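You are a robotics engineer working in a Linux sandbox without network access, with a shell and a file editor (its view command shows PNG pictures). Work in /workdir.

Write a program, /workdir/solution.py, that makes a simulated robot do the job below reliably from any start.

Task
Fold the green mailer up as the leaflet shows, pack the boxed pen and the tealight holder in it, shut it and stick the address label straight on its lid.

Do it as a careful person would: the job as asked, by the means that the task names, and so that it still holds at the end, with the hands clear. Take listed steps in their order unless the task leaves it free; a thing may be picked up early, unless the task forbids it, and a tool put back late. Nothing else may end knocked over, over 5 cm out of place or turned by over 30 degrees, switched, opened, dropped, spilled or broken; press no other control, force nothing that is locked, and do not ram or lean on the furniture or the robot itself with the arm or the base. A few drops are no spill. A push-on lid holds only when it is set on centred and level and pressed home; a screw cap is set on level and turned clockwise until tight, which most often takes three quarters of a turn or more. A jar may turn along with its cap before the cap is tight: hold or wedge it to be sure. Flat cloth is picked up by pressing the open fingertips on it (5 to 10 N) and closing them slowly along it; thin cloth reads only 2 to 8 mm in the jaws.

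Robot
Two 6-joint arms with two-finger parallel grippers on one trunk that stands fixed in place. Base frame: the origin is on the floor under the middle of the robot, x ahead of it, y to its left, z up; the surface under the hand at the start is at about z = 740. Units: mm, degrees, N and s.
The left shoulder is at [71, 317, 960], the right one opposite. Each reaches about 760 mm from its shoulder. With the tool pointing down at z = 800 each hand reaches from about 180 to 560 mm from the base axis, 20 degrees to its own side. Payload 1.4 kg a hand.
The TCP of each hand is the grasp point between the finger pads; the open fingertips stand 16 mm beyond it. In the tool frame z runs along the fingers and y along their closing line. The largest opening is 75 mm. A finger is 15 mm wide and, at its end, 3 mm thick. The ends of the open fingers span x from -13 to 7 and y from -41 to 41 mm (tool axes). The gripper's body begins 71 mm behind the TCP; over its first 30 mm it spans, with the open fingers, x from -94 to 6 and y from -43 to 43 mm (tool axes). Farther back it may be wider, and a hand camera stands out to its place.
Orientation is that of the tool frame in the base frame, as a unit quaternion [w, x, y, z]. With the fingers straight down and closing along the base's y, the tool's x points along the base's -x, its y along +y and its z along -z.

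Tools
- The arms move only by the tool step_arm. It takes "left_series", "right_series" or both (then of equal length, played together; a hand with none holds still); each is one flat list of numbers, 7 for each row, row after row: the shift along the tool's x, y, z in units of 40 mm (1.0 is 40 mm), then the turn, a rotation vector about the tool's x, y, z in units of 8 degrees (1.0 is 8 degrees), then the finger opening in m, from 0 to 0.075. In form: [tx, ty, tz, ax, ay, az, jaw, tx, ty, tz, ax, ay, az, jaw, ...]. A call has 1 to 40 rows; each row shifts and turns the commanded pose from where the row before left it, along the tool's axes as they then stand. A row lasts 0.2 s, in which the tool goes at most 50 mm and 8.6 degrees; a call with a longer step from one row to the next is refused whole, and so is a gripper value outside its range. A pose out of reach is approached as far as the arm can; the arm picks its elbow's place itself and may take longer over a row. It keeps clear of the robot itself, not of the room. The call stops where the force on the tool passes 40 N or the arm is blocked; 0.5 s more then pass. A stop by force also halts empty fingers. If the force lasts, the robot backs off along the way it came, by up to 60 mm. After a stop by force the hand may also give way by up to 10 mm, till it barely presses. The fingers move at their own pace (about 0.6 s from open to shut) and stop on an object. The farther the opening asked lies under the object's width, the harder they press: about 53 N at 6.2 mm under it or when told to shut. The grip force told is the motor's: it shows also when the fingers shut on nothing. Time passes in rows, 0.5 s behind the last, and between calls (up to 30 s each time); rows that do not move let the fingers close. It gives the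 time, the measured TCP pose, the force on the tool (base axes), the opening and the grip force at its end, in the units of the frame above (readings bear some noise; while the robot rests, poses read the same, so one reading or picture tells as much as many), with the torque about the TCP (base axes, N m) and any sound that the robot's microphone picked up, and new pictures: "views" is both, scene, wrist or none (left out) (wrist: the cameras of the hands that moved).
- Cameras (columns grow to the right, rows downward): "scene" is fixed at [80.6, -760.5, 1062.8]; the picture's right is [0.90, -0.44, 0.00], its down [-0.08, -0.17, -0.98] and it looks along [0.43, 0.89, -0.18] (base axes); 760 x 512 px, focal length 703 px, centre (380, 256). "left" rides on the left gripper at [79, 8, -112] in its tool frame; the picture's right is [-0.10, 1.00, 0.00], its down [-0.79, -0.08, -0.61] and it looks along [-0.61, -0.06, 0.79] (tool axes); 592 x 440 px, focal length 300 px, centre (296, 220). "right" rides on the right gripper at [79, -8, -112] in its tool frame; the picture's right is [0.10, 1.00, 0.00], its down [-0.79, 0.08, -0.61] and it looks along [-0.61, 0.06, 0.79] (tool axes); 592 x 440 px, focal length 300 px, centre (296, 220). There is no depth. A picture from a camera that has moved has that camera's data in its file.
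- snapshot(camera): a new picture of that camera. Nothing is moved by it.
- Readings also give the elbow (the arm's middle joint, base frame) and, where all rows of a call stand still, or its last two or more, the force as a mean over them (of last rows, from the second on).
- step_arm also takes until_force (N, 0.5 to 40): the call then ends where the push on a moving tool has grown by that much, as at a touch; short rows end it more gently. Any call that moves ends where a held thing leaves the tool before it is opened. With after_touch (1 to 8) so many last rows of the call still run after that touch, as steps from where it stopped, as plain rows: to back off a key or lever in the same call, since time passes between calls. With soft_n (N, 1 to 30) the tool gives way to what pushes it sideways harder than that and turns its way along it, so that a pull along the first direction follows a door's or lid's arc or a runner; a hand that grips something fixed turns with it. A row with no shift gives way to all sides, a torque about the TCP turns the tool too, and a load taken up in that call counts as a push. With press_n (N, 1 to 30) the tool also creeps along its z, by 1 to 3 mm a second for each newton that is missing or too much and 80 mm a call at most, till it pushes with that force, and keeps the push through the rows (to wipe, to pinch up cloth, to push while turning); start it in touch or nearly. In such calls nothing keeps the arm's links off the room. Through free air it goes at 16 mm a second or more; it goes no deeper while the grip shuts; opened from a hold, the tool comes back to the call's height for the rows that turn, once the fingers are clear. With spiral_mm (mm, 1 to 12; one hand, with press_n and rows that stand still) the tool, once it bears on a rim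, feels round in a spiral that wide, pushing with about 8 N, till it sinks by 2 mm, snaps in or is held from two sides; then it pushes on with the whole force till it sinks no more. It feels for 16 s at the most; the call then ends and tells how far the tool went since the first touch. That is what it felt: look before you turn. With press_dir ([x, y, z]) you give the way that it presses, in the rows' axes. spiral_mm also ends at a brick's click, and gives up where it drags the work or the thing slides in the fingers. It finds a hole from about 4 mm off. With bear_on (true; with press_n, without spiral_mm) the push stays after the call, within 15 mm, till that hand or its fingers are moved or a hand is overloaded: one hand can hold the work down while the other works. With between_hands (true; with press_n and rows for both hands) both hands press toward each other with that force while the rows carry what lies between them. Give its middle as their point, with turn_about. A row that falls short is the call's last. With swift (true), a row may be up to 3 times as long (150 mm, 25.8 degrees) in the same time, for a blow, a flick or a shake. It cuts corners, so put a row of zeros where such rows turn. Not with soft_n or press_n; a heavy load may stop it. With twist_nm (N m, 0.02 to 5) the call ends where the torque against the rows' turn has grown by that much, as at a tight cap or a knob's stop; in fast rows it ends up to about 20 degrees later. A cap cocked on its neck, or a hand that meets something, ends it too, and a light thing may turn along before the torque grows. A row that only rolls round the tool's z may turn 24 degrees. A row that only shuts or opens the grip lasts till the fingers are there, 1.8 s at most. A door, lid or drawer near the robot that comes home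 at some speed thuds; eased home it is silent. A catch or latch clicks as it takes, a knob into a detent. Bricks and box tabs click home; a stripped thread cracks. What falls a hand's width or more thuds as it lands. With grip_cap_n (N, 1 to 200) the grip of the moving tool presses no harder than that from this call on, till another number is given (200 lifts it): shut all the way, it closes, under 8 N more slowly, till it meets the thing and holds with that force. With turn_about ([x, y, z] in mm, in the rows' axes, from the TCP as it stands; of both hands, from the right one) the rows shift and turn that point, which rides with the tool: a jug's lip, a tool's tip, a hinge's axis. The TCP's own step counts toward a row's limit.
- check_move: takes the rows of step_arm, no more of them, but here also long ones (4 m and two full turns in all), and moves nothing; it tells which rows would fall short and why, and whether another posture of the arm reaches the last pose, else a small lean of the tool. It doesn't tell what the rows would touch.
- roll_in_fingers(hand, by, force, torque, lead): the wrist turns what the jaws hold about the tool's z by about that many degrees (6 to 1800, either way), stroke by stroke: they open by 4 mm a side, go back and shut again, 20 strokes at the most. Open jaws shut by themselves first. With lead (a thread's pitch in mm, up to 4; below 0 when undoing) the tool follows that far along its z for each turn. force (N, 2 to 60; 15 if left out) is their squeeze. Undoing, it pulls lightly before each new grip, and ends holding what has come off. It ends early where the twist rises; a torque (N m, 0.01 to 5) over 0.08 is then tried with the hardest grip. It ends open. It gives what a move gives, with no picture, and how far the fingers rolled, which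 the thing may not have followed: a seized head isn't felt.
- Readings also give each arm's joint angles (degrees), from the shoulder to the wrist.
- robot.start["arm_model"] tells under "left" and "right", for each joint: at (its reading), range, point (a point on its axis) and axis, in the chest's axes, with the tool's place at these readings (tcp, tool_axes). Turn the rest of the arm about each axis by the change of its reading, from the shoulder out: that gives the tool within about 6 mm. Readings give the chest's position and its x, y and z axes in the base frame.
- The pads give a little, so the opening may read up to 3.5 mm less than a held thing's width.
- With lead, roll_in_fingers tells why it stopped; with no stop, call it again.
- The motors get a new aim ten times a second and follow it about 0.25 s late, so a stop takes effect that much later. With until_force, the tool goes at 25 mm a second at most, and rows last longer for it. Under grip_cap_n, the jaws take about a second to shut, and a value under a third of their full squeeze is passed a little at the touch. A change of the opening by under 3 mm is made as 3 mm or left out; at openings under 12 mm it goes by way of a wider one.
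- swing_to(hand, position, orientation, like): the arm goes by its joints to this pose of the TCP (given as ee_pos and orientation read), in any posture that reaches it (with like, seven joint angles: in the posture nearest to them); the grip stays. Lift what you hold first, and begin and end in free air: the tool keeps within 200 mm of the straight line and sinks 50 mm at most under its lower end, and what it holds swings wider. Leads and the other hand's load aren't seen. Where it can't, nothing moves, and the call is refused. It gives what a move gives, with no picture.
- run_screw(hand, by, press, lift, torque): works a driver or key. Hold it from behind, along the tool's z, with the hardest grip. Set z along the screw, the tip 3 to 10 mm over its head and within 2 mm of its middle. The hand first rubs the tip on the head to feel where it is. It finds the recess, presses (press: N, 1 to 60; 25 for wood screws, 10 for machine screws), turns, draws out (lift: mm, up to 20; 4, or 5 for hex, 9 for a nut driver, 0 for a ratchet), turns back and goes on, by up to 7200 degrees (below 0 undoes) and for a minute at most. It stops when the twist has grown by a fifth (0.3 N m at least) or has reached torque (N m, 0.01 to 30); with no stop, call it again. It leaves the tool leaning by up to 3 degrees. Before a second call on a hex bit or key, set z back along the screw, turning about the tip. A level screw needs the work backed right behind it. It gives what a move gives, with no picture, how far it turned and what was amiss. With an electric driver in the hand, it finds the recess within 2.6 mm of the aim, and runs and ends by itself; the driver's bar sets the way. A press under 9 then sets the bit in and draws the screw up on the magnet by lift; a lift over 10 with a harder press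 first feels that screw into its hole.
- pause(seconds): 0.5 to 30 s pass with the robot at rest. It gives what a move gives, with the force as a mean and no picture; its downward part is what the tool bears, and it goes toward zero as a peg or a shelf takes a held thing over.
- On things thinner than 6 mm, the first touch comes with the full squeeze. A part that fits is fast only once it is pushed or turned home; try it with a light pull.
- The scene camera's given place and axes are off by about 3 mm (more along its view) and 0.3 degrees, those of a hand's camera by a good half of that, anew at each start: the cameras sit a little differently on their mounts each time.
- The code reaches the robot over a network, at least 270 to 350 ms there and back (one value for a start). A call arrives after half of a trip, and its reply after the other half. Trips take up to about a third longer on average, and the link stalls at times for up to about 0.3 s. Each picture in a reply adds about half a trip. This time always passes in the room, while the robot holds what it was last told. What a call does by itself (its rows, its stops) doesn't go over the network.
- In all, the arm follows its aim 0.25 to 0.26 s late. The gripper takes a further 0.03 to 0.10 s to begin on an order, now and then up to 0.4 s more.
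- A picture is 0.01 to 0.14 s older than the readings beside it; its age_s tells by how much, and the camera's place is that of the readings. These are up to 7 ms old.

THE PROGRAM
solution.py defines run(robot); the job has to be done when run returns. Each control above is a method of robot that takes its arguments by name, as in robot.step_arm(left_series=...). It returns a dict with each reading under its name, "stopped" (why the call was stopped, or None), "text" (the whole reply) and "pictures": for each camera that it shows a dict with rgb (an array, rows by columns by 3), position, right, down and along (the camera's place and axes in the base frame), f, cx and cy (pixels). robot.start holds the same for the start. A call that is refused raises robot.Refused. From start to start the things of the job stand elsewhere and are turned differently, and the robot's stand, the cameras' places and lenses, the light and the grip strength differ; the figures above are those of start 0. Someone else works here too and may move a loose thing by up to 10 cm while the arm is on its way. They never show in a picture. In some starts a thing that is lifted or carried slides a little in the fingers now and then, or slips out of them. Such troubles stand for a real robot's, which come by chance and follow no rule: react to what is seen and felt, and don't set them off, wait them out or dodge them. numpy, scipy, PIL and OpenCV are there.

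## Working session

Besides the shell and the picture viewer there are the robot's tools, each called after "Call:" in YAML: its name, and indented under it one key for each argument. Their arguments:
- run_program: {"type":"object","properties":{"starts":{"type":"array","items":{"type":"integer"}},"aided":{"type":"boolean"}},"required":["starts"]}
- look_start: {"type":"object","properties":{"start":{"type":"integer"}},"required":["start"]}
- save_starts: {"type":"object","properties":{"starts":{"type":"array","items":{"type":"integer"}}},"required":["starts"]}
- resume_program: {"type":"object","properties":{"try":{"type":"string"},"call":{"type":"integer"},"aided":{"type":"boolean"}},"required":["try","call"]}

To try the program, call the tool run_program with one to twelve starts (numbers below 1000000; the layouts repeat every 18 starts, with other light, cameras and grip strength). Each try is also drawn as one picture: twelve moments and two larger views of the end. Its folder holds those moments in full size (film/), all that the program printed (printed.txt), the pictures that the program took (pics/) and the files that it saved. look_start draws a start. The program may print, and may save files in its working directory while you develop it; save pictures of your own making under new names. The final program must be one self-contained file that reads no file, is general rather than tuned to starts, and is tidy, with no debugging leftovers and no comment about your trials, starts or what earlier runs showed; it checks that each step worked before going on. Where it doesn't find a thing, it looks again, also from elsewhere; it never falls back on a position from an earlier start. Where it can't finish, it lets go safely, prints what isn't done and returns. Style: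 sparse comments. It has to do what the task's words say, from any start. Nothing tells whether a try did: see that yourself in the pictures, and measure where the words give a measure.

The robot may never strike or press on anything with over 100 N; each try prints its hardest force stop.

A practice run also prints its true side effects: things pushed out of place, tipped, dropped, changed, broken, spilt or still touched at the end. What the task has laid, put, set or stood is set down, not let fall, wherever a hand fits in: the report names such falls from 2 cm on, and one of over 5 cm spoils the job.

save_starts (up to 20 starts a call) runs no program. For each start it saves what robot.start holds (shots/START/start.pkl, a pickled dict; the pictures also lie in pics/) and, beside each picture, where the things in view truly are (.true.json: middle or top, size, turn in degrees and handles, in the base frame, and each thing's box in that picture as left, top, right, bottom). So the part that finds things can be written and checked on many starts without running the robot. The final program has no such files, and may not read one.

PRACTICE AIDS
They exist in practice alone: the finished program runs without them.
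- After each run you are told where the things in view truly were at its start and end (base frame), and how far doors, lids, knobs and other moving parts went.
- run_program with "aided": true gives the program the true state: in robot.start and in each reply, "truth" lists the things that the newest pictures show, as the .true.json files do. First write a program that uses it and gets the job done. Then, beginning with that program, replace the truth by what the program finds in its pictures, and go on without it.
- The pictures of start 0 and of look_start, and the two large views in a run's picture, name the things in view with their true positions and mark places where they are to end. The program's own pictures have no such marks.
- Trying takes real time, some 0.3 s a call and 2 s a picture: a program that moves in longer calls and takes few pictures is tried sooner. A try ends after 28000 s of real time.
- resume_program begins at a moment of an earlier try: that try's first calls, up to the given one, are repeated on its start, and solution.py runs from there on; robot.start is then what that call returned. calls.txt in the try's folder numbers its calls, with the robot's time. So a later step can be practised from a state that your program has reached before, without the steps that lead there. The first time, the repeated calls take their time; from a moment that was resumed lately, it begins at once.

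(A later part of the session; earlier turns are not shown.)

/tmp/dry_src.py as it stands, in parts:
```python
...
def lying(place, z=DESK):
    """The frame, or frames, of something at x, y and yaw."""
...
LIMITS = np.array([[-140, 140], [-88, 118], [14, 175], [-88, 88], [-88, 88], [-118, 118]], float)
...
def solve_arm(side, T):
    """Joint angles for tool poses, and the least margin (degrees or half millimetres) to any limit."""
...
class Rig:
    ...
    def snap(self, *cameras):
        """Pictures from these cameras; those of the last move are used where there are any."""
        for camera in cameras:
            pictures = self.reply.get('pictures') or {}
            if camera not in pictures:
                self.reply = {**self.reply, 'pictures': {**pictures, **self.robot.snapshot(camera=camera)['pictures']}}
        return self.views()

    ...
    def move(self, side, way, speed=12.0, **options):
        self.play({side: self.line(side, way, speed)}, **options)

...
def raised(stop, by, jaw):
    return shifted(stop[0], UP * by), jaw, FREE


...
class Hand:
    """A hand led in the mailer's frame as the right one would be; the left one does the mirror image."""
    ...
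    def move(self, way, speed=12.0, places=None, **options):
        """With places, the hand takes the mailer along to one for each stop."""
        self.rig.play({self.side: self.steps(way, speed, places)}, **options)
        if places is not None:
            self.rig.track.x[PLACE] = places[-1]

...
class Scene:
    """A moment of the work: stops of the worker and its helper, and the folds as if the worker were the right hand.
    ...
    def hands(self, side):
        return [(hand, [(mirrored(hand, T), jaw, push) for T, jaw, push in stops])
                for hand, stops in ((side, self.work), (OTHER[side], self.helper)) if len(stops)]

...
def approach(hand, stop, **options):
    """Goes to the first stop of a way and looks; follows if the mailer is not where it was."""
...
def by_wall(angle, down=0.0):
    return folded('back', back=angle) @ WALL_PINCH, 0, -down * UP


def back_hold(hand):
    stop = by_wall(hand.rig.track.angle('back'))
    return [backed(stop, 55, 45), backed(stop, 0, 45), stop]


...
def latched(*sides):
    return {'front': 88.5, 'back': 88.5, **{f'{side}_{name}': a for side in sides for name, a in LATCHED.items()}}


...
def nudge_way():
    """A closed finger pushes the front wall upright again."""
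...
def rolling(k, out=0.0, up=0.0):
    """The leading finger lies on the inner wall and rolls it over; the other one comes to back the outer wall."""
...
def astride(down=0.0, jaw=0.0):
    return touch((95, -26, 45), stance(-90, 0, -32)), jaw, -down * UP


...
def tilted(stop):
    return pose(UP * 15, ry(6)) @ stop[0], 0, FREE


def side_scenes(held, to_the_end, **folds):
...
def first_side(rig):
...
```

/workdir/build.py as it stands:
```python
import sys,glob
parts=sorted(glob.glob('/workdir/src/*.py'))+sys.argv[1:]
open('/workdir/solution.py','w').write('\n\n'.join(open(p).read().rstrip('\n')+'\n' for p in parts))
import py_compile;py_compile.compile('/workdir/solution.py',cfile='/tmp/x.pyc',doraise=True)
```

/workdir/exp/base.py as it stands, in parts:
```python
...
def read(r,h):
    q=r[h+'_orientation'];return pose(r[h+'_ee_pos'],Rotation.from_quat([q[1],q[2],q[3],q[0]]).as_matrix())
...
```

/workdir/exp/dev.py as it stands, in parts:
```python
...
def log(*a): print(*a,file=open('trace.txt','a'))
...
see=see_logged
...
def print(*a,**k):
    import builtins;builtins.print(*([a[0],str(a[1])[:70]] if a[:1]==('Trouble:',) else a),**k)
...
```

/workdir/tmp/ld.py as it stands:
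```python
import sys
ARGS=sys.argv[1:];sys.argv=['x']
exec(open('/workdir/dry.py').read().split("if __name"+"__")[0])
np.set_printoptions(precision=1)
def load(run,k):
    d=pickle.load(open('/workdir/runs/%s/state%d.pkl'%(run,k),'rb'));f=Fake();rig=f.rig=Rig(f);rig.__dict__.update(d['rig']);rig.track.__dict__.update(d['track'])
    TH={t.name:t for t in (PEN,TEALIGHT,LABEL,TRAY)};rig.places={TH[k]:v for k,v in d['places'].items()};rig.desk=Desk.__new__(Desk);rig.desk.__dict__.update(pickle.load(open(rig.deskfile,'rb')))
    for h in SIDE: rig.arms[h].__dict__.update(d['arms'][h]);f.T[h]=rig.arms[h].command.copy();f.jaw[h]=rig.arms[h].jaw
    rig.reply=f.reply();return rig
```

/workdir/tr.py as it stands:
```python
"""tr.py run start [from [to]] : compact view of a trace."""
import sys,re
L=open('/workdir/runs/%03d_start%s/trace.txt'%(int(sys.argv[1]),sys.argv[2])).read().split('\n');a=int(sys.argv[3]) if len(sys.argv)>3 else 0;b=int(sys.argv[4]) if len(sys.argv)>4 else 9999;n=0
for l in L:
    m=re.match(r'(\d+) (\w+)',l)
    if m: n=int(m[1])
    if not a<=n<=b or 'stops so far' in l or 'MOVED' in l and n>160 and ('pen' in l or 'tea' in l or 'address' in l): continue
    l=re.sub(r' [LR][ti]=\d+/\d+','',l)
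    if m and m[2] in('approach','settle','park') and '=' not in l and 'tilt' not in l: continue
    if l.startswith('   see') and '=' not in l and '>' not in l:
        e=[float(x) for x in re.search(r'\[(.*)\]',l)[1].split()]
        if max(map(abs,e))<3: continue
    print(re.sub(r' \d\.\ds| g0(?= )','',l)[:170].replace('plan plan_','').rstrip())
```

```bash
cd /workdir && python3 tr.py 93 0 85 160 | cut -c1-150
```

```text
88 take_hold:1401 L e 0,-1,1 F 0,0,0 g36 dM 0,-1,0
89 take_hold:1402 L e -1,-2,-1 F 0,-1,0 g2 dM 0,-1,0 front=89
90 carry:1415 L e -1,1,-1 F -1,-1,1 g2 dM -33,-6,-2 back=61
91 arrange:1438 L e -1,1,-1 F -2,-1,1 g35 dM 0,0,0
92 arrange:1439 L e 1,1,1 F 1,0,-2 g35 dM 0,0,0
93 approach:1316 L e 2,2,2 F 0,-2,1 g45 dM 0,0,-1 back=60 Lw=-1
94 take_hold:1401 L e -3,3,4 F -3,-4,10 g45 dM 0,0,0
95 take_hold:1402 L e 1,0,0 F -1,1,1 g2 dM 0,-2,0 Lbe=0
   see take_hold:1403 err [0.6 0.2 0.4] Lbe=-6/0
96 first_side:1760 L e -1,0,-1 F -2,1,6 g2 dM 0,-1,1 tilt 1 back=84
TROUBLE @96 the right arm does not reach there first_side:1763 push_ears:1704 approach:1316 travel:1123
97 let_go:1015 L e 0,0,0 F -1,3,-3 g27 dM -6,-6,2 back=67 Lbe=-2
   see review:1331 err [0.5 0.9 0.2] L>-3,13,0
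   plan plan:1426 left 26.2 387,73,-82 way 1
   plan plan:1426 right 28.9 380,154,-75 way 0
103 take_hold:1401 R e -1,1,1 F 0,0,1 g35 dM -1,-2,0
104 take_hold:1402 R e 0,0,-2 F 1,0,1 g2 dM -1,-1,0
105 carry:1415 R e 2,2,0 F -1,1,1 g2 dM 12,-74,-12 tilt 1 front=88 back=65
   see carry:1417 err [ 2.   3.4 -0.4]
106 arrange:1438 R e 2,2,0 F 0,-1,0 g35 dM -2,-3,0
107 arrange:1439 R e 2,2,1 F -1,0,-2 g35 dM -2,-3,0
TROUBLE @107 the right arm does not reach there first_side:1759 take_hold:1399 approach:1316 travel:1123
108 let_go:1015 R e 1,1,0 F 0,1,-2 g60 dM -1,-2,0
110 review:1330 L e 0,-1,1 F -1,-1,-2 g75 dM -1,-2,0
   plan plan:1426 left 31.0 388,72,-83 way 0
   plan plan:1426 right 27.6 373,146,-72 way 1
115 take_hold:1401 R e 1,0,0 F -1,-1,2 g35 dM -1,-2,0
116 take_hold:1402 R e 0,0,0 F 1,-1,1 g2 dM -1,-2,-1
117 carry:1415 R e 0,2,2 F 0,-1,2 g2 dM -14,71,9 tilt 1
   see carry:1417 err [1.7 3.1 0.3]
118 arrange:1438 R e 0,2,0 F 1,1,0 g35 dM -2,-3,0 back=64
119 arrange:1439 R e 1,1,0 F -2,3,-2 g35 dM -2,-3,0
122 take_hold:1401 L e -3,3,4 F -3,4,1 g45 dM -1,-1,0
123 take_hold:1402 L e 1,-1,-1 F -1,0,1 g2 dM 0,-2,0 Lbe=0
   see take_hold:1403 err [0.5 0.2 0.5] Lt=-4/0
124 first_side:1760 L e -1,0,-3 F -1,3,6 g2 dM -1,-1,0 back=84
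   see first_side:1762 err [ 1.2  2.4 -0.1] Lt=-4/0
   see approach:1317 err [1.4 4.7 0.2] Lt=-5/0
126 push_ears:1706 R e 1,6,11 F 0,-2,0 dM -1,-5,0
127 push_ears:1707 R e 3,17,19 F 2,-7,1 dM 0,-8,1 Rbe=-3 Lbe=-1
128 push_ears:1708 R e 0,4,7 F 0,-7,-1 dM -1,-8,1 Rbe=8
   see push_ears:1709 err [ 1.3  1.9 -0.4] Lt=-5/0 L>-5,3,0 R>-6,0,0
   see approach:1317 err [ 0.3  0.2 -0.5] Lt=-5/0 R>-2,6,0
130 push_ears:1706 R e 0,4,5 F 1,-11,2 dM 0,0,0
131 push_ears:1707 R e 0,16,16 F 0,4,-3 dM 1,-1,1 Rbe=172
132 push_ears:1708 R e 1,2,4 F 1,1,-2 dM 1,0,1 Rbe=89
   see push_ears:1709 err [ 1.6  1.  -0.4] Lt=-6/0 R>0,-6,0
   see approach:1317 err [ 1.7  1.7 -0.2] Lt=-6/0
134 push_ears:1706 R e -2,1,28 F 8,-8,13 dM 10,7,1 Rfe=-60 front=83 back=86
135 push_ears:1707 R e -4,-29,-2 F 5,-5,2 dM 13,12,-2 Rfe=-140 front=109 back=88 Lbe=2
136 push_ears:1708 R e 0,3,3 F 1,3,-2 dM 16,9,1 Rfe=-77 Lbe=-1
   see push_ears:1709 err [0.5 0.2 0.1] Rfe=84/-77 front=92/109 Lt=-6/0 L>5,-17,0 R>2,-23,0
137 first_side:1764 R e 0,2,1 F 0,0,1 dM -3,-1,0 front=92
138 first_side:1765 R e 0,2,2 F 0,0,-1 dM -8,-4,0 Rfe=-72 front=87 back=86
   see approach:1317 err [2.1 2.2 0.4] Rfe=84/-72 Lt=-6/0 L>-1,6,0 R>0,10,0
140 roll_side:1717 L e 0,-1,-2 F -2,3,-2 g2 dM -1,-1,1 tilt 5 back=79 Lo=2 Lt=1
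141 roll_side:1718 R e 12,5,-1 F 4,2,0 g8 dM 0,0,1 tilt 5
142 roll_side:1719 L e -3,0,-3 F -4,3,7 g2 dM -1,0,1 tilt 1 Ro=6 Rt=4 Ri=4
   see roll_side:1721 err [ 2.8  2.7 -0. ] Rfe=84/-72 Lt=-6/1 R>2,-5,0
143 roll_side:1723 R e 4,7,5 F 3,2,-1 g20 dM 0,-3,1 Ro=24 Rt=13 Ri=13
144 roll_side:1723 R e -3,3,5 F 1,3,-1 g42 dM -2,-3,0 tilt 1 Ro=64 Rt=8 Ri=7
145 roll_side:1723 R e -2,0,0 F 2,-2,4 g72 dM -2,-3,0 tilt 1 Rfe=-76 Ro=92 Rt=28 Ri=13 Rbe=103
146 roll_side:1725 L e -1,-1,-3 F -3,3,4 g2 dM -2,-3,0 tilt 1 Ro=90 Rt=32 Rbe=100 back=89
147 roll_side:1723 R e -9,-7,-10 F 4,-5,2 g66 dM -2,-3,0 front=86 Rt=95 Ri=10 Rbe=91
148 roll_side:1723 R e 1,-3,-2 F 2,-2,4 g37 dM -1,-3,1 Rt=99 Ri=43 Lo=0
149 latch:1734 R e -6,7,15 F 5,-6,1 g17 dM 3,-2,2 tilt 1 Rt=74 Ri=96 Rbe=93
150 latch:1735 R e -6,7,15 F 0,3,0 g15 dM 3,-2,2 tilt 1 Rt=70 Ri=103
151 latch:1738 R e -2,6,0 F 5,-5,19 g13 dM 2,-2,2 Rt=68 Ri=109 Rbe=90
152 latch:1738 R e 3,1,-9 F 2,-3,28 g12 dM 2,-2,2
  ! 153 stopped in row 2 (right hand): the arm was blocked; the commanded pose is now the measured one FL [0.0, -0.6, -0.8] FR [0.1, -0.4, 4.4]
153 latch:1738 R e 0,0,0 F 0,0,4 g10 dM 3,-2,2 Rt=70
  ! 154 heard: click, click
154 latch:1739 R e 3,5,0 F -1,2,1 g16 dM 3,-1,2 Rt=80
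   see latch:1742 err [ 0.2  2.3 -0.3] Rfe=90/-76 Lt=-6/1 R>1,-7,0
155 let_go:1015 L e -1,12,19 F 1,0,-1 g36 dM 0,-2,0 Lbe=-2
156 let_go:1015 R e 5,-4,-12 F -5,8,-1 g30 dM 0,-9,0
== fold the first side wall done: call 156 t 584
158 approach:1316 R e 4,-7,-12 F 1,-1,-2 g35 dM 0,-9,0 Ri=98
   see approach:1317 err [0.9 3.  0.1] Rfe=90/-76 Lt=-5/1 L>-6,3,0 R>-7,1,0
159 take_hold:1401 R e 0,-1,0 F -1,0,3 g35 dM -1,-3,0
160 take_hold:1402 R e 0,-1,-1 F 1,-1,1 g9 dM -2,-1,0
   see take_hold:1403 err [ 1.7  2.6 -0.1] Rfe=90/-76 Lt=-5/1
   plan second_side:1781 left 5.0 420,46,-95 way 0
```

```bash
cd /workdir && grep -h -E '   plan|^desk' runs/093_start{0,1,2,4,5,8,13,15,17}/trace.txt | cut -c1-60 | sed 's/   plan //; s/ way .*//; s/:[0-9]*//; s/desk.*pkl/\n/' | tr '\n' '|' | sed 's/plan //g;s/left/L/g;s/right/R/g;s/|desk/\n/g' | fold -w 4000 | sed 's/| edge/\nedge/g'; cat > /tmp/t5.py <<'E'
exec(open("tmp/ld.py").read())
rig=load('093_start0',3);print(rig.track.place,{k.name:v for k,v in rig.places.items()})
try: first_side(rig)
except Failed as e: print(e)
print(*LOG,sep='\n')
E
python3 /tmp/t5.py
```

```text
edge 282.0 place |L 8.0 380,53,-68|L 7.4 494,114,-42|R 10.4 367,100,-102|R 8.7 493,73,-148|turn_wall L 7.2 494,114,-42|L 24.3 534,-34,-60|L 9.8 393,160,-72|R 35.2 440,120,-50|R 23.1 386,127,-72|L 10.3 538,-31,-58|L 9.6 387,146,-75|R 13.3 440,127,-55|R 23.4 386,127,-72|turn_wall L 9.5 394,154,-72|L 41.2 387,73,-85|R 27.8 373,146,-72|L 26.2 387,73,-82|R 28.9 380,154,-75|L 31.0 388,72,-83|R 27.6 373,146,-72|second_side L 5.0 420,46,-95|L 5.6 380,87,-82|L 2.0 382,83,-83|R 12.8 387,86,-78|R 3.9 433,80,-28|
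edge 156.0 place |L 4.3 287,0,-72|L 8.7 413,-100,-68|R 5.6 273,-13,-102|R 14.3 474,-14,-120|turn_wall L 8.8 413,-86,-68|L 136.8 480,-160,-75|L 15.7 393,0,-98|R 16.9 454,14,-65|R 13.7 467,-40,-92|L 48.7 474,-126,-80|L 13.9 393,-6,-98|R 7.9 454,14,-65|R 14.1 467,-34,-92|turn_wall R 13.9 467,-34,-92|L 15.7 407,-54,-100|R 41.6 427,-14,-88|L 13.5 427,-46,-98|L 13.4 427,-46,-98|
edge 324.0 place |L 26.2 407,40,-70|L 9.1 513,73,-45|R 60.3 407,93,-108|R 8.9 507,26,-148|turn_wall L 6.9 487,93,-45|L 17.0 534,-20,-62|L 17.7 426,160,-72|R 16.5 446,107,-52|R 26.5 407,113,-75|L 13.4 538,-22,-59|L 12.6 413,153,-75|R 11.8 447,106,-60|R 26.1 407,113,-75|turn_wall L 12.4 420,154,-72|L 46.4 393,53,-88|R 59.2 407,133,-78|second_side R 27.3 433,146,-82|L 7.3 407,47,-88|L 3.9 408,47,-88|L 3.9 408,47,-88|L 3.9 409,47,-88|
edge 144.0 place [|L 2.1 318,64,-67|L 7.1 506,-86,-50|R 4.4 280,33,-100|R 8.1 393,86,-110|turn_wall L 7.0 500,-80,-50|L 5.4 520,-80,-68|L 8.2 387,60,-90|R 4.6 466,40,-65|R 9.9 393,34,-80|L 2.3 496,-72,-79|L 8.1 407,67,-88|R 6.8 460,60,-62|R 10.2 393,34,-80|turn_wall L 8.1 400,67,-88|L 20.5 400,6,-92|R 14.1 393,74,-78|second_side L 4.8 420,60,-92|second_side L 6.2 426,66,-92|L 5.7 380,87,-82|L 4.5 388,81,-80|R 6.5 360,34,-80|R 3.7 420,66,-32|
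edge 186.0 place [|L 5.4 307,0,-65|L 21.9 400,20,-52|R 8.2 280,60,-92|R 11.7 467,54,-142|turn_wall R 12.2 466,46,-140|L 5.6 453,113,-128|L 10.8 366,20,-95|R 58.8 520,126,-125|R 66.5 453,60,-80|L 2.7 456,111,-128|L 10.6 380,27,-92|R 41.1 513,133,-118|R 59.2 453,60,-80|turn_wall L 10.6 366,20,-95|L 29.8 400,40,-88|R 21.6 313,114,-65|second_side L 7.4 427,-7,-95|L 5.9 380,87,-82|L 2.0 385,87,-83|R 7.6 354,53,-78|R 3.8 420,66,-32|
edge 150.0 place [3|L 0.3 337,5,-57|L 7.7 407,-87,-70|R 4.4 266,-6,-102|R 6.7 474,94,-122|turn_wall L 7.8 407,-87,-70|L 13.1 480,-126,-80|L 9.4 373,40,-92|R 5.3 454,14,-72|R 7.4 387,-14,-85|L 26.2 487,-87,-78|L 8.9 380,40,-92|R 0.3 457,15,-72|R 7.5 387,-14,-85|turn_wall R 7.7 380,-14,-85|L 14.1 407,-54,-100|R 16.3 414,67,-80|second_side R 6.8 486,-73,-95|L 6.4 373,73,-85|L 2.6 375,72,-86|L 1.9 375,71,-85|R 5.9 386,-33,-90|R 5.8 380,73,-2|
edge 180.0 place|L 3.7 306,-173,-62|L 6.7 420,-207,-55|R 5.1 293,-100,-112|R 31.7 454,-154,-148|turn_wall L 6.7 420,-207,-55|L 55.1 467,-180,-82|L 51.6 380,-146,-110|R 10.7 433,-86,-45|R 23.3 366,-120,-88|L 135.5 493,-160,-78|L 61.6 380,-147,-110|R 4.4 434,-87,-44|R 23.5 366,-120,-88|turn_wall R 23.0 366,-120,-88|L 20.3 347,-140,-110|R 208.4 373,-126,-98|second_side R 4.1 413,-87,-90|L 7.9 366,-13,-98|L 3.5 371,-14,-98|R 5.2 380,-86,-98|R 14.9 347,40,5|
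edge 180.0 place |L 5.4 273,-47,-85|L 7.7 453,-53,-58|R 4.1 347,40,-122|R 7.7 453,20,-120|turn_wall R 7.7 453,20,-120|L 1.2 468,28,-127|L 8.4 373,-7,-98|R 9.2 520,67,-115|R 12.7 380,-13,-82|L 2.1 469,22,-128|L 8.3 380,-7,-98|R 11.1 520,60,-110|R 11.8 380,-7,-82|turn_wall L 8.3 380,-7,-98|L 14.8 407,-54,-100|R 13.6 313,114,-65|second_side L 9.3 434,-13,-95|L 5.8 373,73,-85|L 2.0 377,71,-86|R 6.1 374,0,-85|R 3.8 433,93,-35|
edge 330.0 place |L 11.3 427,-20,-68|L 6.1 513,26,-40|R 10.1 427,47,-112|R 6.8 506,33,-145|turn_wall R 7.1 493,26,-142|L 269.6 447,87,-135|L 15.0 433,6,-92|R 478.3 527,106,-125|R 134.3 426,47,-80|L 5.8 460,47,-132|L 10.4 413,20,-92|R 15.8 534,86,-122|R 110.6 426,47,-80|turn_wall L 10.4 413,20,-92|L 22.4 407,20,-90|R 36.2 413,67,-78|second_side R 10.3 433,87,-82|L 7.2 414,47,-88|L 3.3 416,48,-87|R 9.1 420,26,-85|R 4.9 480,127,-10|[408.9 154.3 -69.7] {'boxed pen': array([ 474.3,  516.3, -151. ]), 'tealight holder': array([534. , 445.5,   0. ]), 'tray': array([ 498.5,  472.3, -153.5]), 'address label': array([ 386.8, -282.2,  -76. ])}
L41[387.  73. -85.]w0 r0=4 r1=4 r2=3 t2=3 r3=4 r4=3 r5=8 r6=5
R28[373.  146.  -72.5]w0 r0=9 a1=3 t2=3 r6=4
```

```bash
cd /workdir && cat > /tmp/t6.py <<'E'
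exec(open("tmp/ld.py").read())
def margins(side,place,scenes):
    M=lying(place);out=[]
    for k,sc in enumerate(scenes):
        for hand,stops in sc.hands(side):
            o=[]
            for T,_,_ in stops:
                q,m=solve_arm(hand,M@T);sl=np.minimum(q-LIMITS[:,0],LIMITS[:,1]-q);j=sl.argmin()
                o.append('%d%s'%(m,'d' if m<sl.min()-.1 else 'j%d%s'%(j+1,'+' if q[j]>LIMITS[j].mean() else '-')) if m<20 else '.')
            if set(o)!={'.'}: out.append('%d%s:%s'%(k,'w' if hand==side else 'h',' '.join(o)))
    return ' | '.join(out)
if __name__=='__main__':
  rig=load('093_start0',3)
  folds, lying_folds = {'front': 86, 'back': 85}, {'front': 86, 'back': 64}
  scenes = side_scenes(by_wall(85, 10), True, **folds) + [Scene((), back_hold(Hand(rig, 'left')), **lying_folds), Scene(nudge_way()[:5:2], [by_wall(85)], **folds),Scene([astride(), raised(astride(), 45, 35)], **latched('right'))]
  for side,p in (('left',(387,73,-85)),('right',(373,146,-72)),('left',(407,-54,-100)),('right',(313,114,-65)),('right',(393,74,-78)),('left',(347,-140,-110)),('left',(407,20,-90)),('left',(393,53,-88))):
    print(side,p,margins(side,p,scenes))
E
python3 /tmp/t6.py
```

```text
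left (387, 73, -85) 0w:. . . 18j6+ | 0h:9j6- | 1h:9j6- | 2h:10j6- 9j6- | 3h:9j6- | 4h:9j6- | 5h:5j4+ 12j6- 12j6- | 6w:13j3+ 14j3+ 19j3+ | 6h:9j6-
right (373, 146, -72) 0w:3d 11d . 12j6- | 5h:17j4+ . . | 6w:10j6- 11j6- 12j6-
left (407, -54, -100) 0w:18d . . 16j6+ | 0h:16j6- | 1h:16j6- | 2h:18j6- 16j6- | 3h:16j6- | 4h:16j6- | 5h:17j4+ 18j6- 18j6- | 6w:15j6+ 16j6+ 16j6+ | 6h:16j6-
right (313, 114, -65) 0w:16d . . 19j6- | 0h:19j6+ | 1h:19j6+ | 2h:. 19j6+ | 3h:19j6+ | 4h:19j6+ | 6w:19j6- 19j6- . | 6h:19j6+
right (393, 74, -78) 0w:18d . . 15j6- | 0h:18j6+ | 1h:18j6+ | 2h:. 18j6+ | 3h:18j6+ | 4h:18j6+ | 6w:13j6- 14j6- 15j6- | 6h:18j6+
left (347, -140, -110) 0w:11d 19d . 13j6+ | 6w:11j6+ 12j6+ 13j6+
left (407, 20, -90) 0w:. . . 15j6+ | 0h:14j6- | 1h:14j6- | 2h:15j6- 14j6- | 3h:14j6- | 4h:14j6- | 5h:6j4+ 16j6- 16j6- | 6w:13j6+ 14j6+ 15j6+ | 6h:14j6-
left (393, 53, -88) 0w:. . . 18j6+ | 0h:9j6- | 1h:9j6- | 2h:10j6- 9j6- | 3h:9j6- | 4h:9j6- | 5h:10j4+ 11j6- 11j6- | 6w:17j6+ 18j6+ 19j6+ | 6h:9j6-
```

```bash
cd /workdir && python3 tr.py 93 4 128 192 | cut -c1-140 | grep -v -E 'see (approach|review)|approach:'
```

```text
128 push_ears:1706 L e 3,0,3 F 0,-8,3 dM 0,0,0
129 push_ears:1707 L e 2,11,9 F -1,-1,3 dM 0,0,0 Lbe=172
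130 push_ears:1708 L e -1,2,1 F 1,-2,-1 dM 0,0,0 Lbe=89
   see push_ears:1709 err [1.  0.8 0.2] Lbe=94/89
132 push_ears:1706 L e 0,0,2 F 0,0,2 dM 0,0,0
133 push_ears:1707 L e 5,-12,-2 F -1,-2,2 dM 0,-1,0 Lfe=172
134 push_ears:1708 L e -1,1,1 F 0,1,-5 dM 0,0,0 Lfe=90
136 roll_side:1717 R e 4,-2,-3 F -1,1,-1 g9 dM -6,-3,0 tilt 5
137 roll_side:1718 L e -6,2,0 F -5,4,-2 g8 dM -6,-7,0 tilt 4
138 roll_side:1719 R e 6,-2,-2 F 2,-2,15 g9 dM -4,-6,0 Li=3 Lt=4 Lo=7
   see roll_side:1721 err [0.9 2.4 0.3] Lt=-3/4 L>-4,4,0 R>-4,3,0
139 roll_side:1723 L e -5,8,2 F -3,3,-2 g20 dM -1,-2,0 Li=11 Lt=12 Lo=24
140 roll_side:1723 L e 1,2,1 F -4,3,0 g42 dM -1,-2,0 Li=7 Lt=7 Lo=62
141 roll_side:1723 L e -18,16,9 F -9,0,6 g72 dM 8,-7,-3 Li=2 Lt=4 Lo=90
142 roll_side:1725 R e 4,3,-2 F -2,2,11 g9 dM 9,-7,-4
143 roll_side:1723 L e -21,40,39 F -15,-9,15 g67 dM 21,-27,-9 Li=12 Lt=14 Rt=82 Lo=80 Ri=97
144 roll_side:1723 L e -9,41,40 F -4,-1,8 g38 dM 21,-29,-8 Li=7 Lt=66 Lo=78
145 let_go:1015 R e 4,3,0 F -1,1,-1 g30 dM 19,-29,-9 Lbe=91 Li=1 Lt=58 Lo=90 Ri=96
147 latch:1734 L e 14,50,58 F 0,0,7 g16 dM 23,-38,-10 Lbe=89 Li=5 Lt=55 Lo=72
148 latch:1735 L e 1,10,14 F -1,0,0 dM 17,-104,4 Li=1 Lt=30 Lo=51
149 latch:1738 L e -8,-17,-17 F 0,-2,15 dM 17,-109,7 Li=5 Lt=46 Lo=35
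150 latch:1738 L e -11,-19,-19 F -1,-5,26 dM 17,-111,8 Lt=43
151 latch:1738 L e -15,-23,-23 F 0,-5,27 dM 17,-111,8 Li=3 Lt=37 Lo=38
152 latch:1739 L e -1,-2,-2 F 0,-1,-1 g16 dM 17,-112,7 Li=1 Lt=30 Lo=43
   see latch:1744 err [1.6 1.2 0.3] Lt=-3/30 Lo=5/43 L>-109,1,0
153 latch:1734 L e 5,7,11 F 3,2,-2 g16 dM 19,-78,7 Lt=33 Lo=63
154 latch:1735 L e 6,7,12 F 2,1,0 g12 dM 19,-78,7
  ! 155 stopped in row 5 (left hand): the force on the tool passed its limit at 40 N (the readings are from after the stop); the commanded F
155 latch:1738 L e 0,0,0 F 0,-1,1 g12 dM 20,-79,7 Li=8 Lt=56 Lo=41
156 latch:1739 L e -4,-5,-4 F 1,0,-1 g16 dM 19,-80,7 Li=3 Lt=38 Lo=52
   see latch:1744 err [1.7 2.3 0.1] Lt=-2/38 Lo=26/52 L>-78,6,0 R>-100,-37,0
157 latch:1734 L e 2,2,6 F 4,1,-2 g16 dM 31,-70,7 Li=2 Lt=34 Lo=65
158 latch:1735 L e 2,3,7 F 3,0,0 dM 31,-70,7
159 latch:1738 L e -9,-9,-19 F 4,-1,17 dM 31,-72,7 Lo=63
160 latch:1738 L e -14,-12,-23 F 0,-4,25 dM 31,-73,8
161 latch:1738 L e -18,-13,-27 F 3,-4,29 dM 31,-73,8 Lo=60
162 latch:1739 L e -6,-3,-7 F 0,1,0 g16 dM 33,-73,7 Lt=32
   see latch:1744 err [1.4 1.4 0.2] Lt=-3/32 Lo=25/59 L>-76,2,0 R>-104,-30,0
163 latch:1739 L e -13,-3,-12 F 1,2,-2 g16 dM 20,-53,1 Lo=66
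   see latch:1744 err [2.4 1.  0.4] Lt=-3/32 Lo=24/66 L>-56,-1,0 R>-61,-5,0
TROUBLE @163 the tabs of the left wall did not click home second_side:1788 latch:1745
164 let_go:1015 L e -5,-4,-7 F 2,1,-1 g41 dM 4,-20,4 Lo=59
165 park:1086 L e -1,0,3 F 1,1,0 g41 dM 4,-20,4 Lt=30 Lo=50
168 review:1330 R e 2,-1,-2 F 0,-2,-1 g75 dM -2,0,0
171 take_hold:1401 R e 0,1,1 F -2,-2,1 g35 dM -2,-1,0
172 take_hold:1402 R e 1,1,1 F 0,0,1 g9 dM -2,-1,0 front=88
   see take_hold:1403 err [1.7 1.  0.4] Lfe=95/89
   plan second_side:1781 left 6.2 426,66,-92 way 0
174 carry:1415 R e 2,0,0 F 1,-2,2 g9 dM -94,342,-26
   see carry:1417 err [1.3 0.2 0.1] Lfe=95/89
175 second_side:1782 R e 2,1,-1 F 3,-2,10 g9 dM -1,0,0
177 roll_side:1717 R e 2,-2,-2 F -5,4,-3 g9 dM -7,-1,0 tilt 5
178 roll_side:1718 L e -1,0,1 F -1,2,-1 g8 dM -7,-1,0 tilt 5
179 roll_side:1719 R e 3,0,-2 F 2,-2,14 g9 dM -3,-2,0
   see roll_side:1721 err [ 1.2 -1.  -0.4] Lo=5/49 Lfe=95/89
180 roll_side:1723 L e 3,1,4 F -2,2,-2 g21 dM -1,1,0
181 roll_side:1723 L e 4,-3,3 F -3,3,0 g42 dM -1,1,0 Rt=83 Lo=57
182 roll_side:1723 L e -19,16,9 F -11,0,7 g72 dM 11,-9,-4 Lt=36 Lo=74
183 roll_side:1725 R e 7,6,-1 F -2,2,10 g9 dM 11,-9,-4
184 roll_side:1723 L e 10,-3,-1 F 0,2,2 g66 dM 16,-18,-6 Li=11 Lt=89 Lo=90
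185 roll_side:1723 L e 12,-4,-1 F -1,-2,5 g39 dM 15,-16,-6 Li=43 Lt=98 Lo=88
186 let_go:1015 R e 0,2,0 F 0,1,-1 g30 dM 15,-15,-6
188 latch:1734 L e 15,17,18 F 1,2,0 g17 dM 40,-12,-1 tilt 2 Li=95 Lt=74 Lo=90
  ! 189 heard: click, click
189 latch:1735 L e 10,16,18 F 0,0,1 g10 dM 40,-10,-2 tilt 1 Li=99 Lt=81
190 latch:1739 L e 3,10,12 F 2,1,0 g16 dM 40,-10,-1
   see latch:1742 err [ 1.2 -1.5  0.1] L>-9,-42,0
191 let_go:1015 L e -1,0,1 F -1,-2,-3 g30 dM -4,1,1
== fold the second side wall done: call 191 t 616
   plan plan:1426 left 5.7 380,87,-82 way 1
```

```bash
cd /workdir && cat > exp/roll.py <<'E'
def roll_side(hand, held, loose, upright):
    rig, helper = hand.rig, hand.other
    approach(hand, rolling(0, 34, 25))
    rig.holder = None
    helper.move([loose, tilted(loose)])
    hand.move([rolling(0, 34, 18), rolling(0, 0, 18)], 10)
    helper.move([loose, held], views='both')
    rig.holder = helper.side
    see(rig, {f'{hand.side}_outer': 5}, 4)
    for rows in ((1, 2), (3, 4), (5,), (6,), (7, 8)):
        hand.move([rolling(k) for k in rows]);rig.snap('scene','left','right');log(rig.robot.ang)
    raise KeyboardInterrupt
def attempt(rig,f):
    try: f(rig)
    except KeyboardInterrupt: raise RuntimeError('stop')
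E
python3 build.py exp/dev.py exp/roll.py
```

```text
(no output)
```

Call:
resume_program:
  try: "093_start4"
  call: 119
  aided: true

```text
start 4: the program ran to its end; ended at 435 s after 8 calls; force stops 0; side effects: ml box right side is still touched; ml box right inner is still touched; picture: runs/097_start4/film.png
truly, at the start (base frame, mm): green mailer middle [321.0, 66.0, 741.0], turned -67.0 degrees; boxed pen middle [326.0, 496.0, 758.0], turned -36.0 degrees; green mailer inside top [325.0, 67.0, 743.0], turned -67.0 degrees; tealight holder middle [287.0, 413.0, 759.0], turned -38.0 degrees; address label middle [301.0, -356.0, 815.0], turned -84.0 degrees; green mailer front wall middle [235.0, 30.0, 741.0], turned to 0.0 degrees (shut 90.0, open 0.0); green mailer right front ear middle [283.0, -82.0, 741.0], turned to -0.0 degrees (shut 90.0, open 0.0); green mailer left back ear middle [360.0, 213.0, 741.0], turned to 0.0 degrees (shut 90.0, open 0.0); green mailer left lid wing middle [449.0, 241.0, 741.0], turned to 0.0 degrees (shut 90.0, open 0.0); green mailer right outer wall middle [373.0, -57.0, 741.0], turned to -0.0 degrees (shut 90.0, open 0.0); green mailer left inner wall middle [241.0, 258.0, 741.0], turned to 0.0 degrees (shut 90.0, open 0.0); green mailer left wall top middle [255.0, 223.0, 741.0], turned to 0.0 degrees (shut 90.0, open 0.0); green mailer right wall top middle [387.0, -92.0, 741.0], turned to 0.0 degrees (shut 90.0, open 0.0); green mailer left outer wall middle [270.0, 188.0, 741.0], turned to -0.0 degrees (shut 90.0, open 0.0); green mailer left front ear middle [190.0, 142.0, 741.0], turned to -0.0 degrees (shut 90.0, open 0.0); green mailer back wall middle [408.0, 102.0, 741.0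], turned to -0.0 degrees (shut 90.0, open 0.0)
truly, at the end (base frame, mm): green mailer middle [427.0, 67.0, 742.0], turned -93.0 degrees; boxed pen middle [326.0, 496.0, 758.0], turned -36.0 degrees; green mailer inside top [431.0, 67.0, 743.0], turned -93.0 degrees; tealight holder middle [287.0, 413.0, 759.0], turned -38.0 degrees; address label middle [301.0, -356.0, 815.0], turned -84.0 degrees; green mailer right front ear middle [389.0, -26.0, 776.0], turned to 89.6 degrees (shut 90.0, open 0.0); green mailer right wall top middle [423.0, -27.0, 811.0], turned to 79.7 degrees (shut 90.0, open 0.0); green mailer right inner wall middle [423.0, -24.0, 778.0], turned to 100.6 degrees (shut 90.0, open 0.0); green mailer right outer wall middle [423.0, -31.0, 776.0], turned to 90.0 degrees (shut 90.0, open 0.0); green mailer front wall middle [367.0, 70.0, 776.0], turned to 88.1 degrees (shut 90.0, open 0.0); green mailer right lid wing middle [476.0, -48.0, 868.0], turned to 0.0 degrees (shut 90.0, open 0.0); green mailer back wall middle [486.0, 65.0, 777.0], turned to 89.9 degrees (shut 90.0, open 0.0); green mailer lid middle [481.0, 65.0, 868.0], turned to 5.4 degrees (shut 90.0, open 0.0); green mailer tuck flap middle [472.0, 65.0, 956.0], turned to -0.0 degrees (shut 90.0, open 0.0); green mailer left front ear middle [370.0, 191.0, 775.0], turned to -5.4 degrees (shut 90.0, open 0.0); order board middle [296.0, 457.0, 744.0], turned -38.0 degrees
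truly, parts that move: green mailer front wall turns from 90 (shut) to 0 (open) degrees: 0 at the start, -0.2 to 148.9 on the way, 88.1 at the end; green mailer right front ear turns from 90 (shut) to 0 (open) degrees: -0 at the start, -27.1 to 169 on the way, 89.6 at the end; green mailer left back ear turns from 90 (shut) to 0 (open) degrees: 0 at the start, -30.2 to 40.7 on the way, -0.5 at the end; green mailer left lid wing turns from 90 (shut) to 0 (open) degrees: 0 at the start, -73.5 to 0 on the way, -27.3 at the end; green mailer right outer wall turns from 90 (shut) to 0 (open) degrees: -0 at the start, -0.5 to 90.4 on the way, 90 at the end; green mailer left inner wall turns from 90 (shut) to 0 (open) degrees: 0 at the start, 0 to 7.1 on the way, 0.8 at the end; green mailer left wall top turns from 90 (shut) to 0 (open) degrees: 0 at the start, 0 to 9.8 on the way, 1.2 at the end; green mailer right wall top turns from 90 (shut) to 0 (open) degrees: 0 at the start, 0 to 99.3 on the way, 79.7 at the end
ERROR in fold the second side wall @127 Failed('row 1 steps farther than a row can; nothing moved') second_side:1795 push_ears:1715 approach:1327 travel:1131 travel:1087
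calls
```

```bash
cd /workdir; grep -E 'roll_side|^\{' runs/097_start4/trace.txt | cut -c1-330 | tail -11; ls runs/097_start4/pics | grep png | tail -15 | tr '\n' ' '
```

```text
156_right.png 156_scene.png 157_right.png 157_scene.png 159_right.png 159_scene.png 160_right.png 160_scene.png 
```

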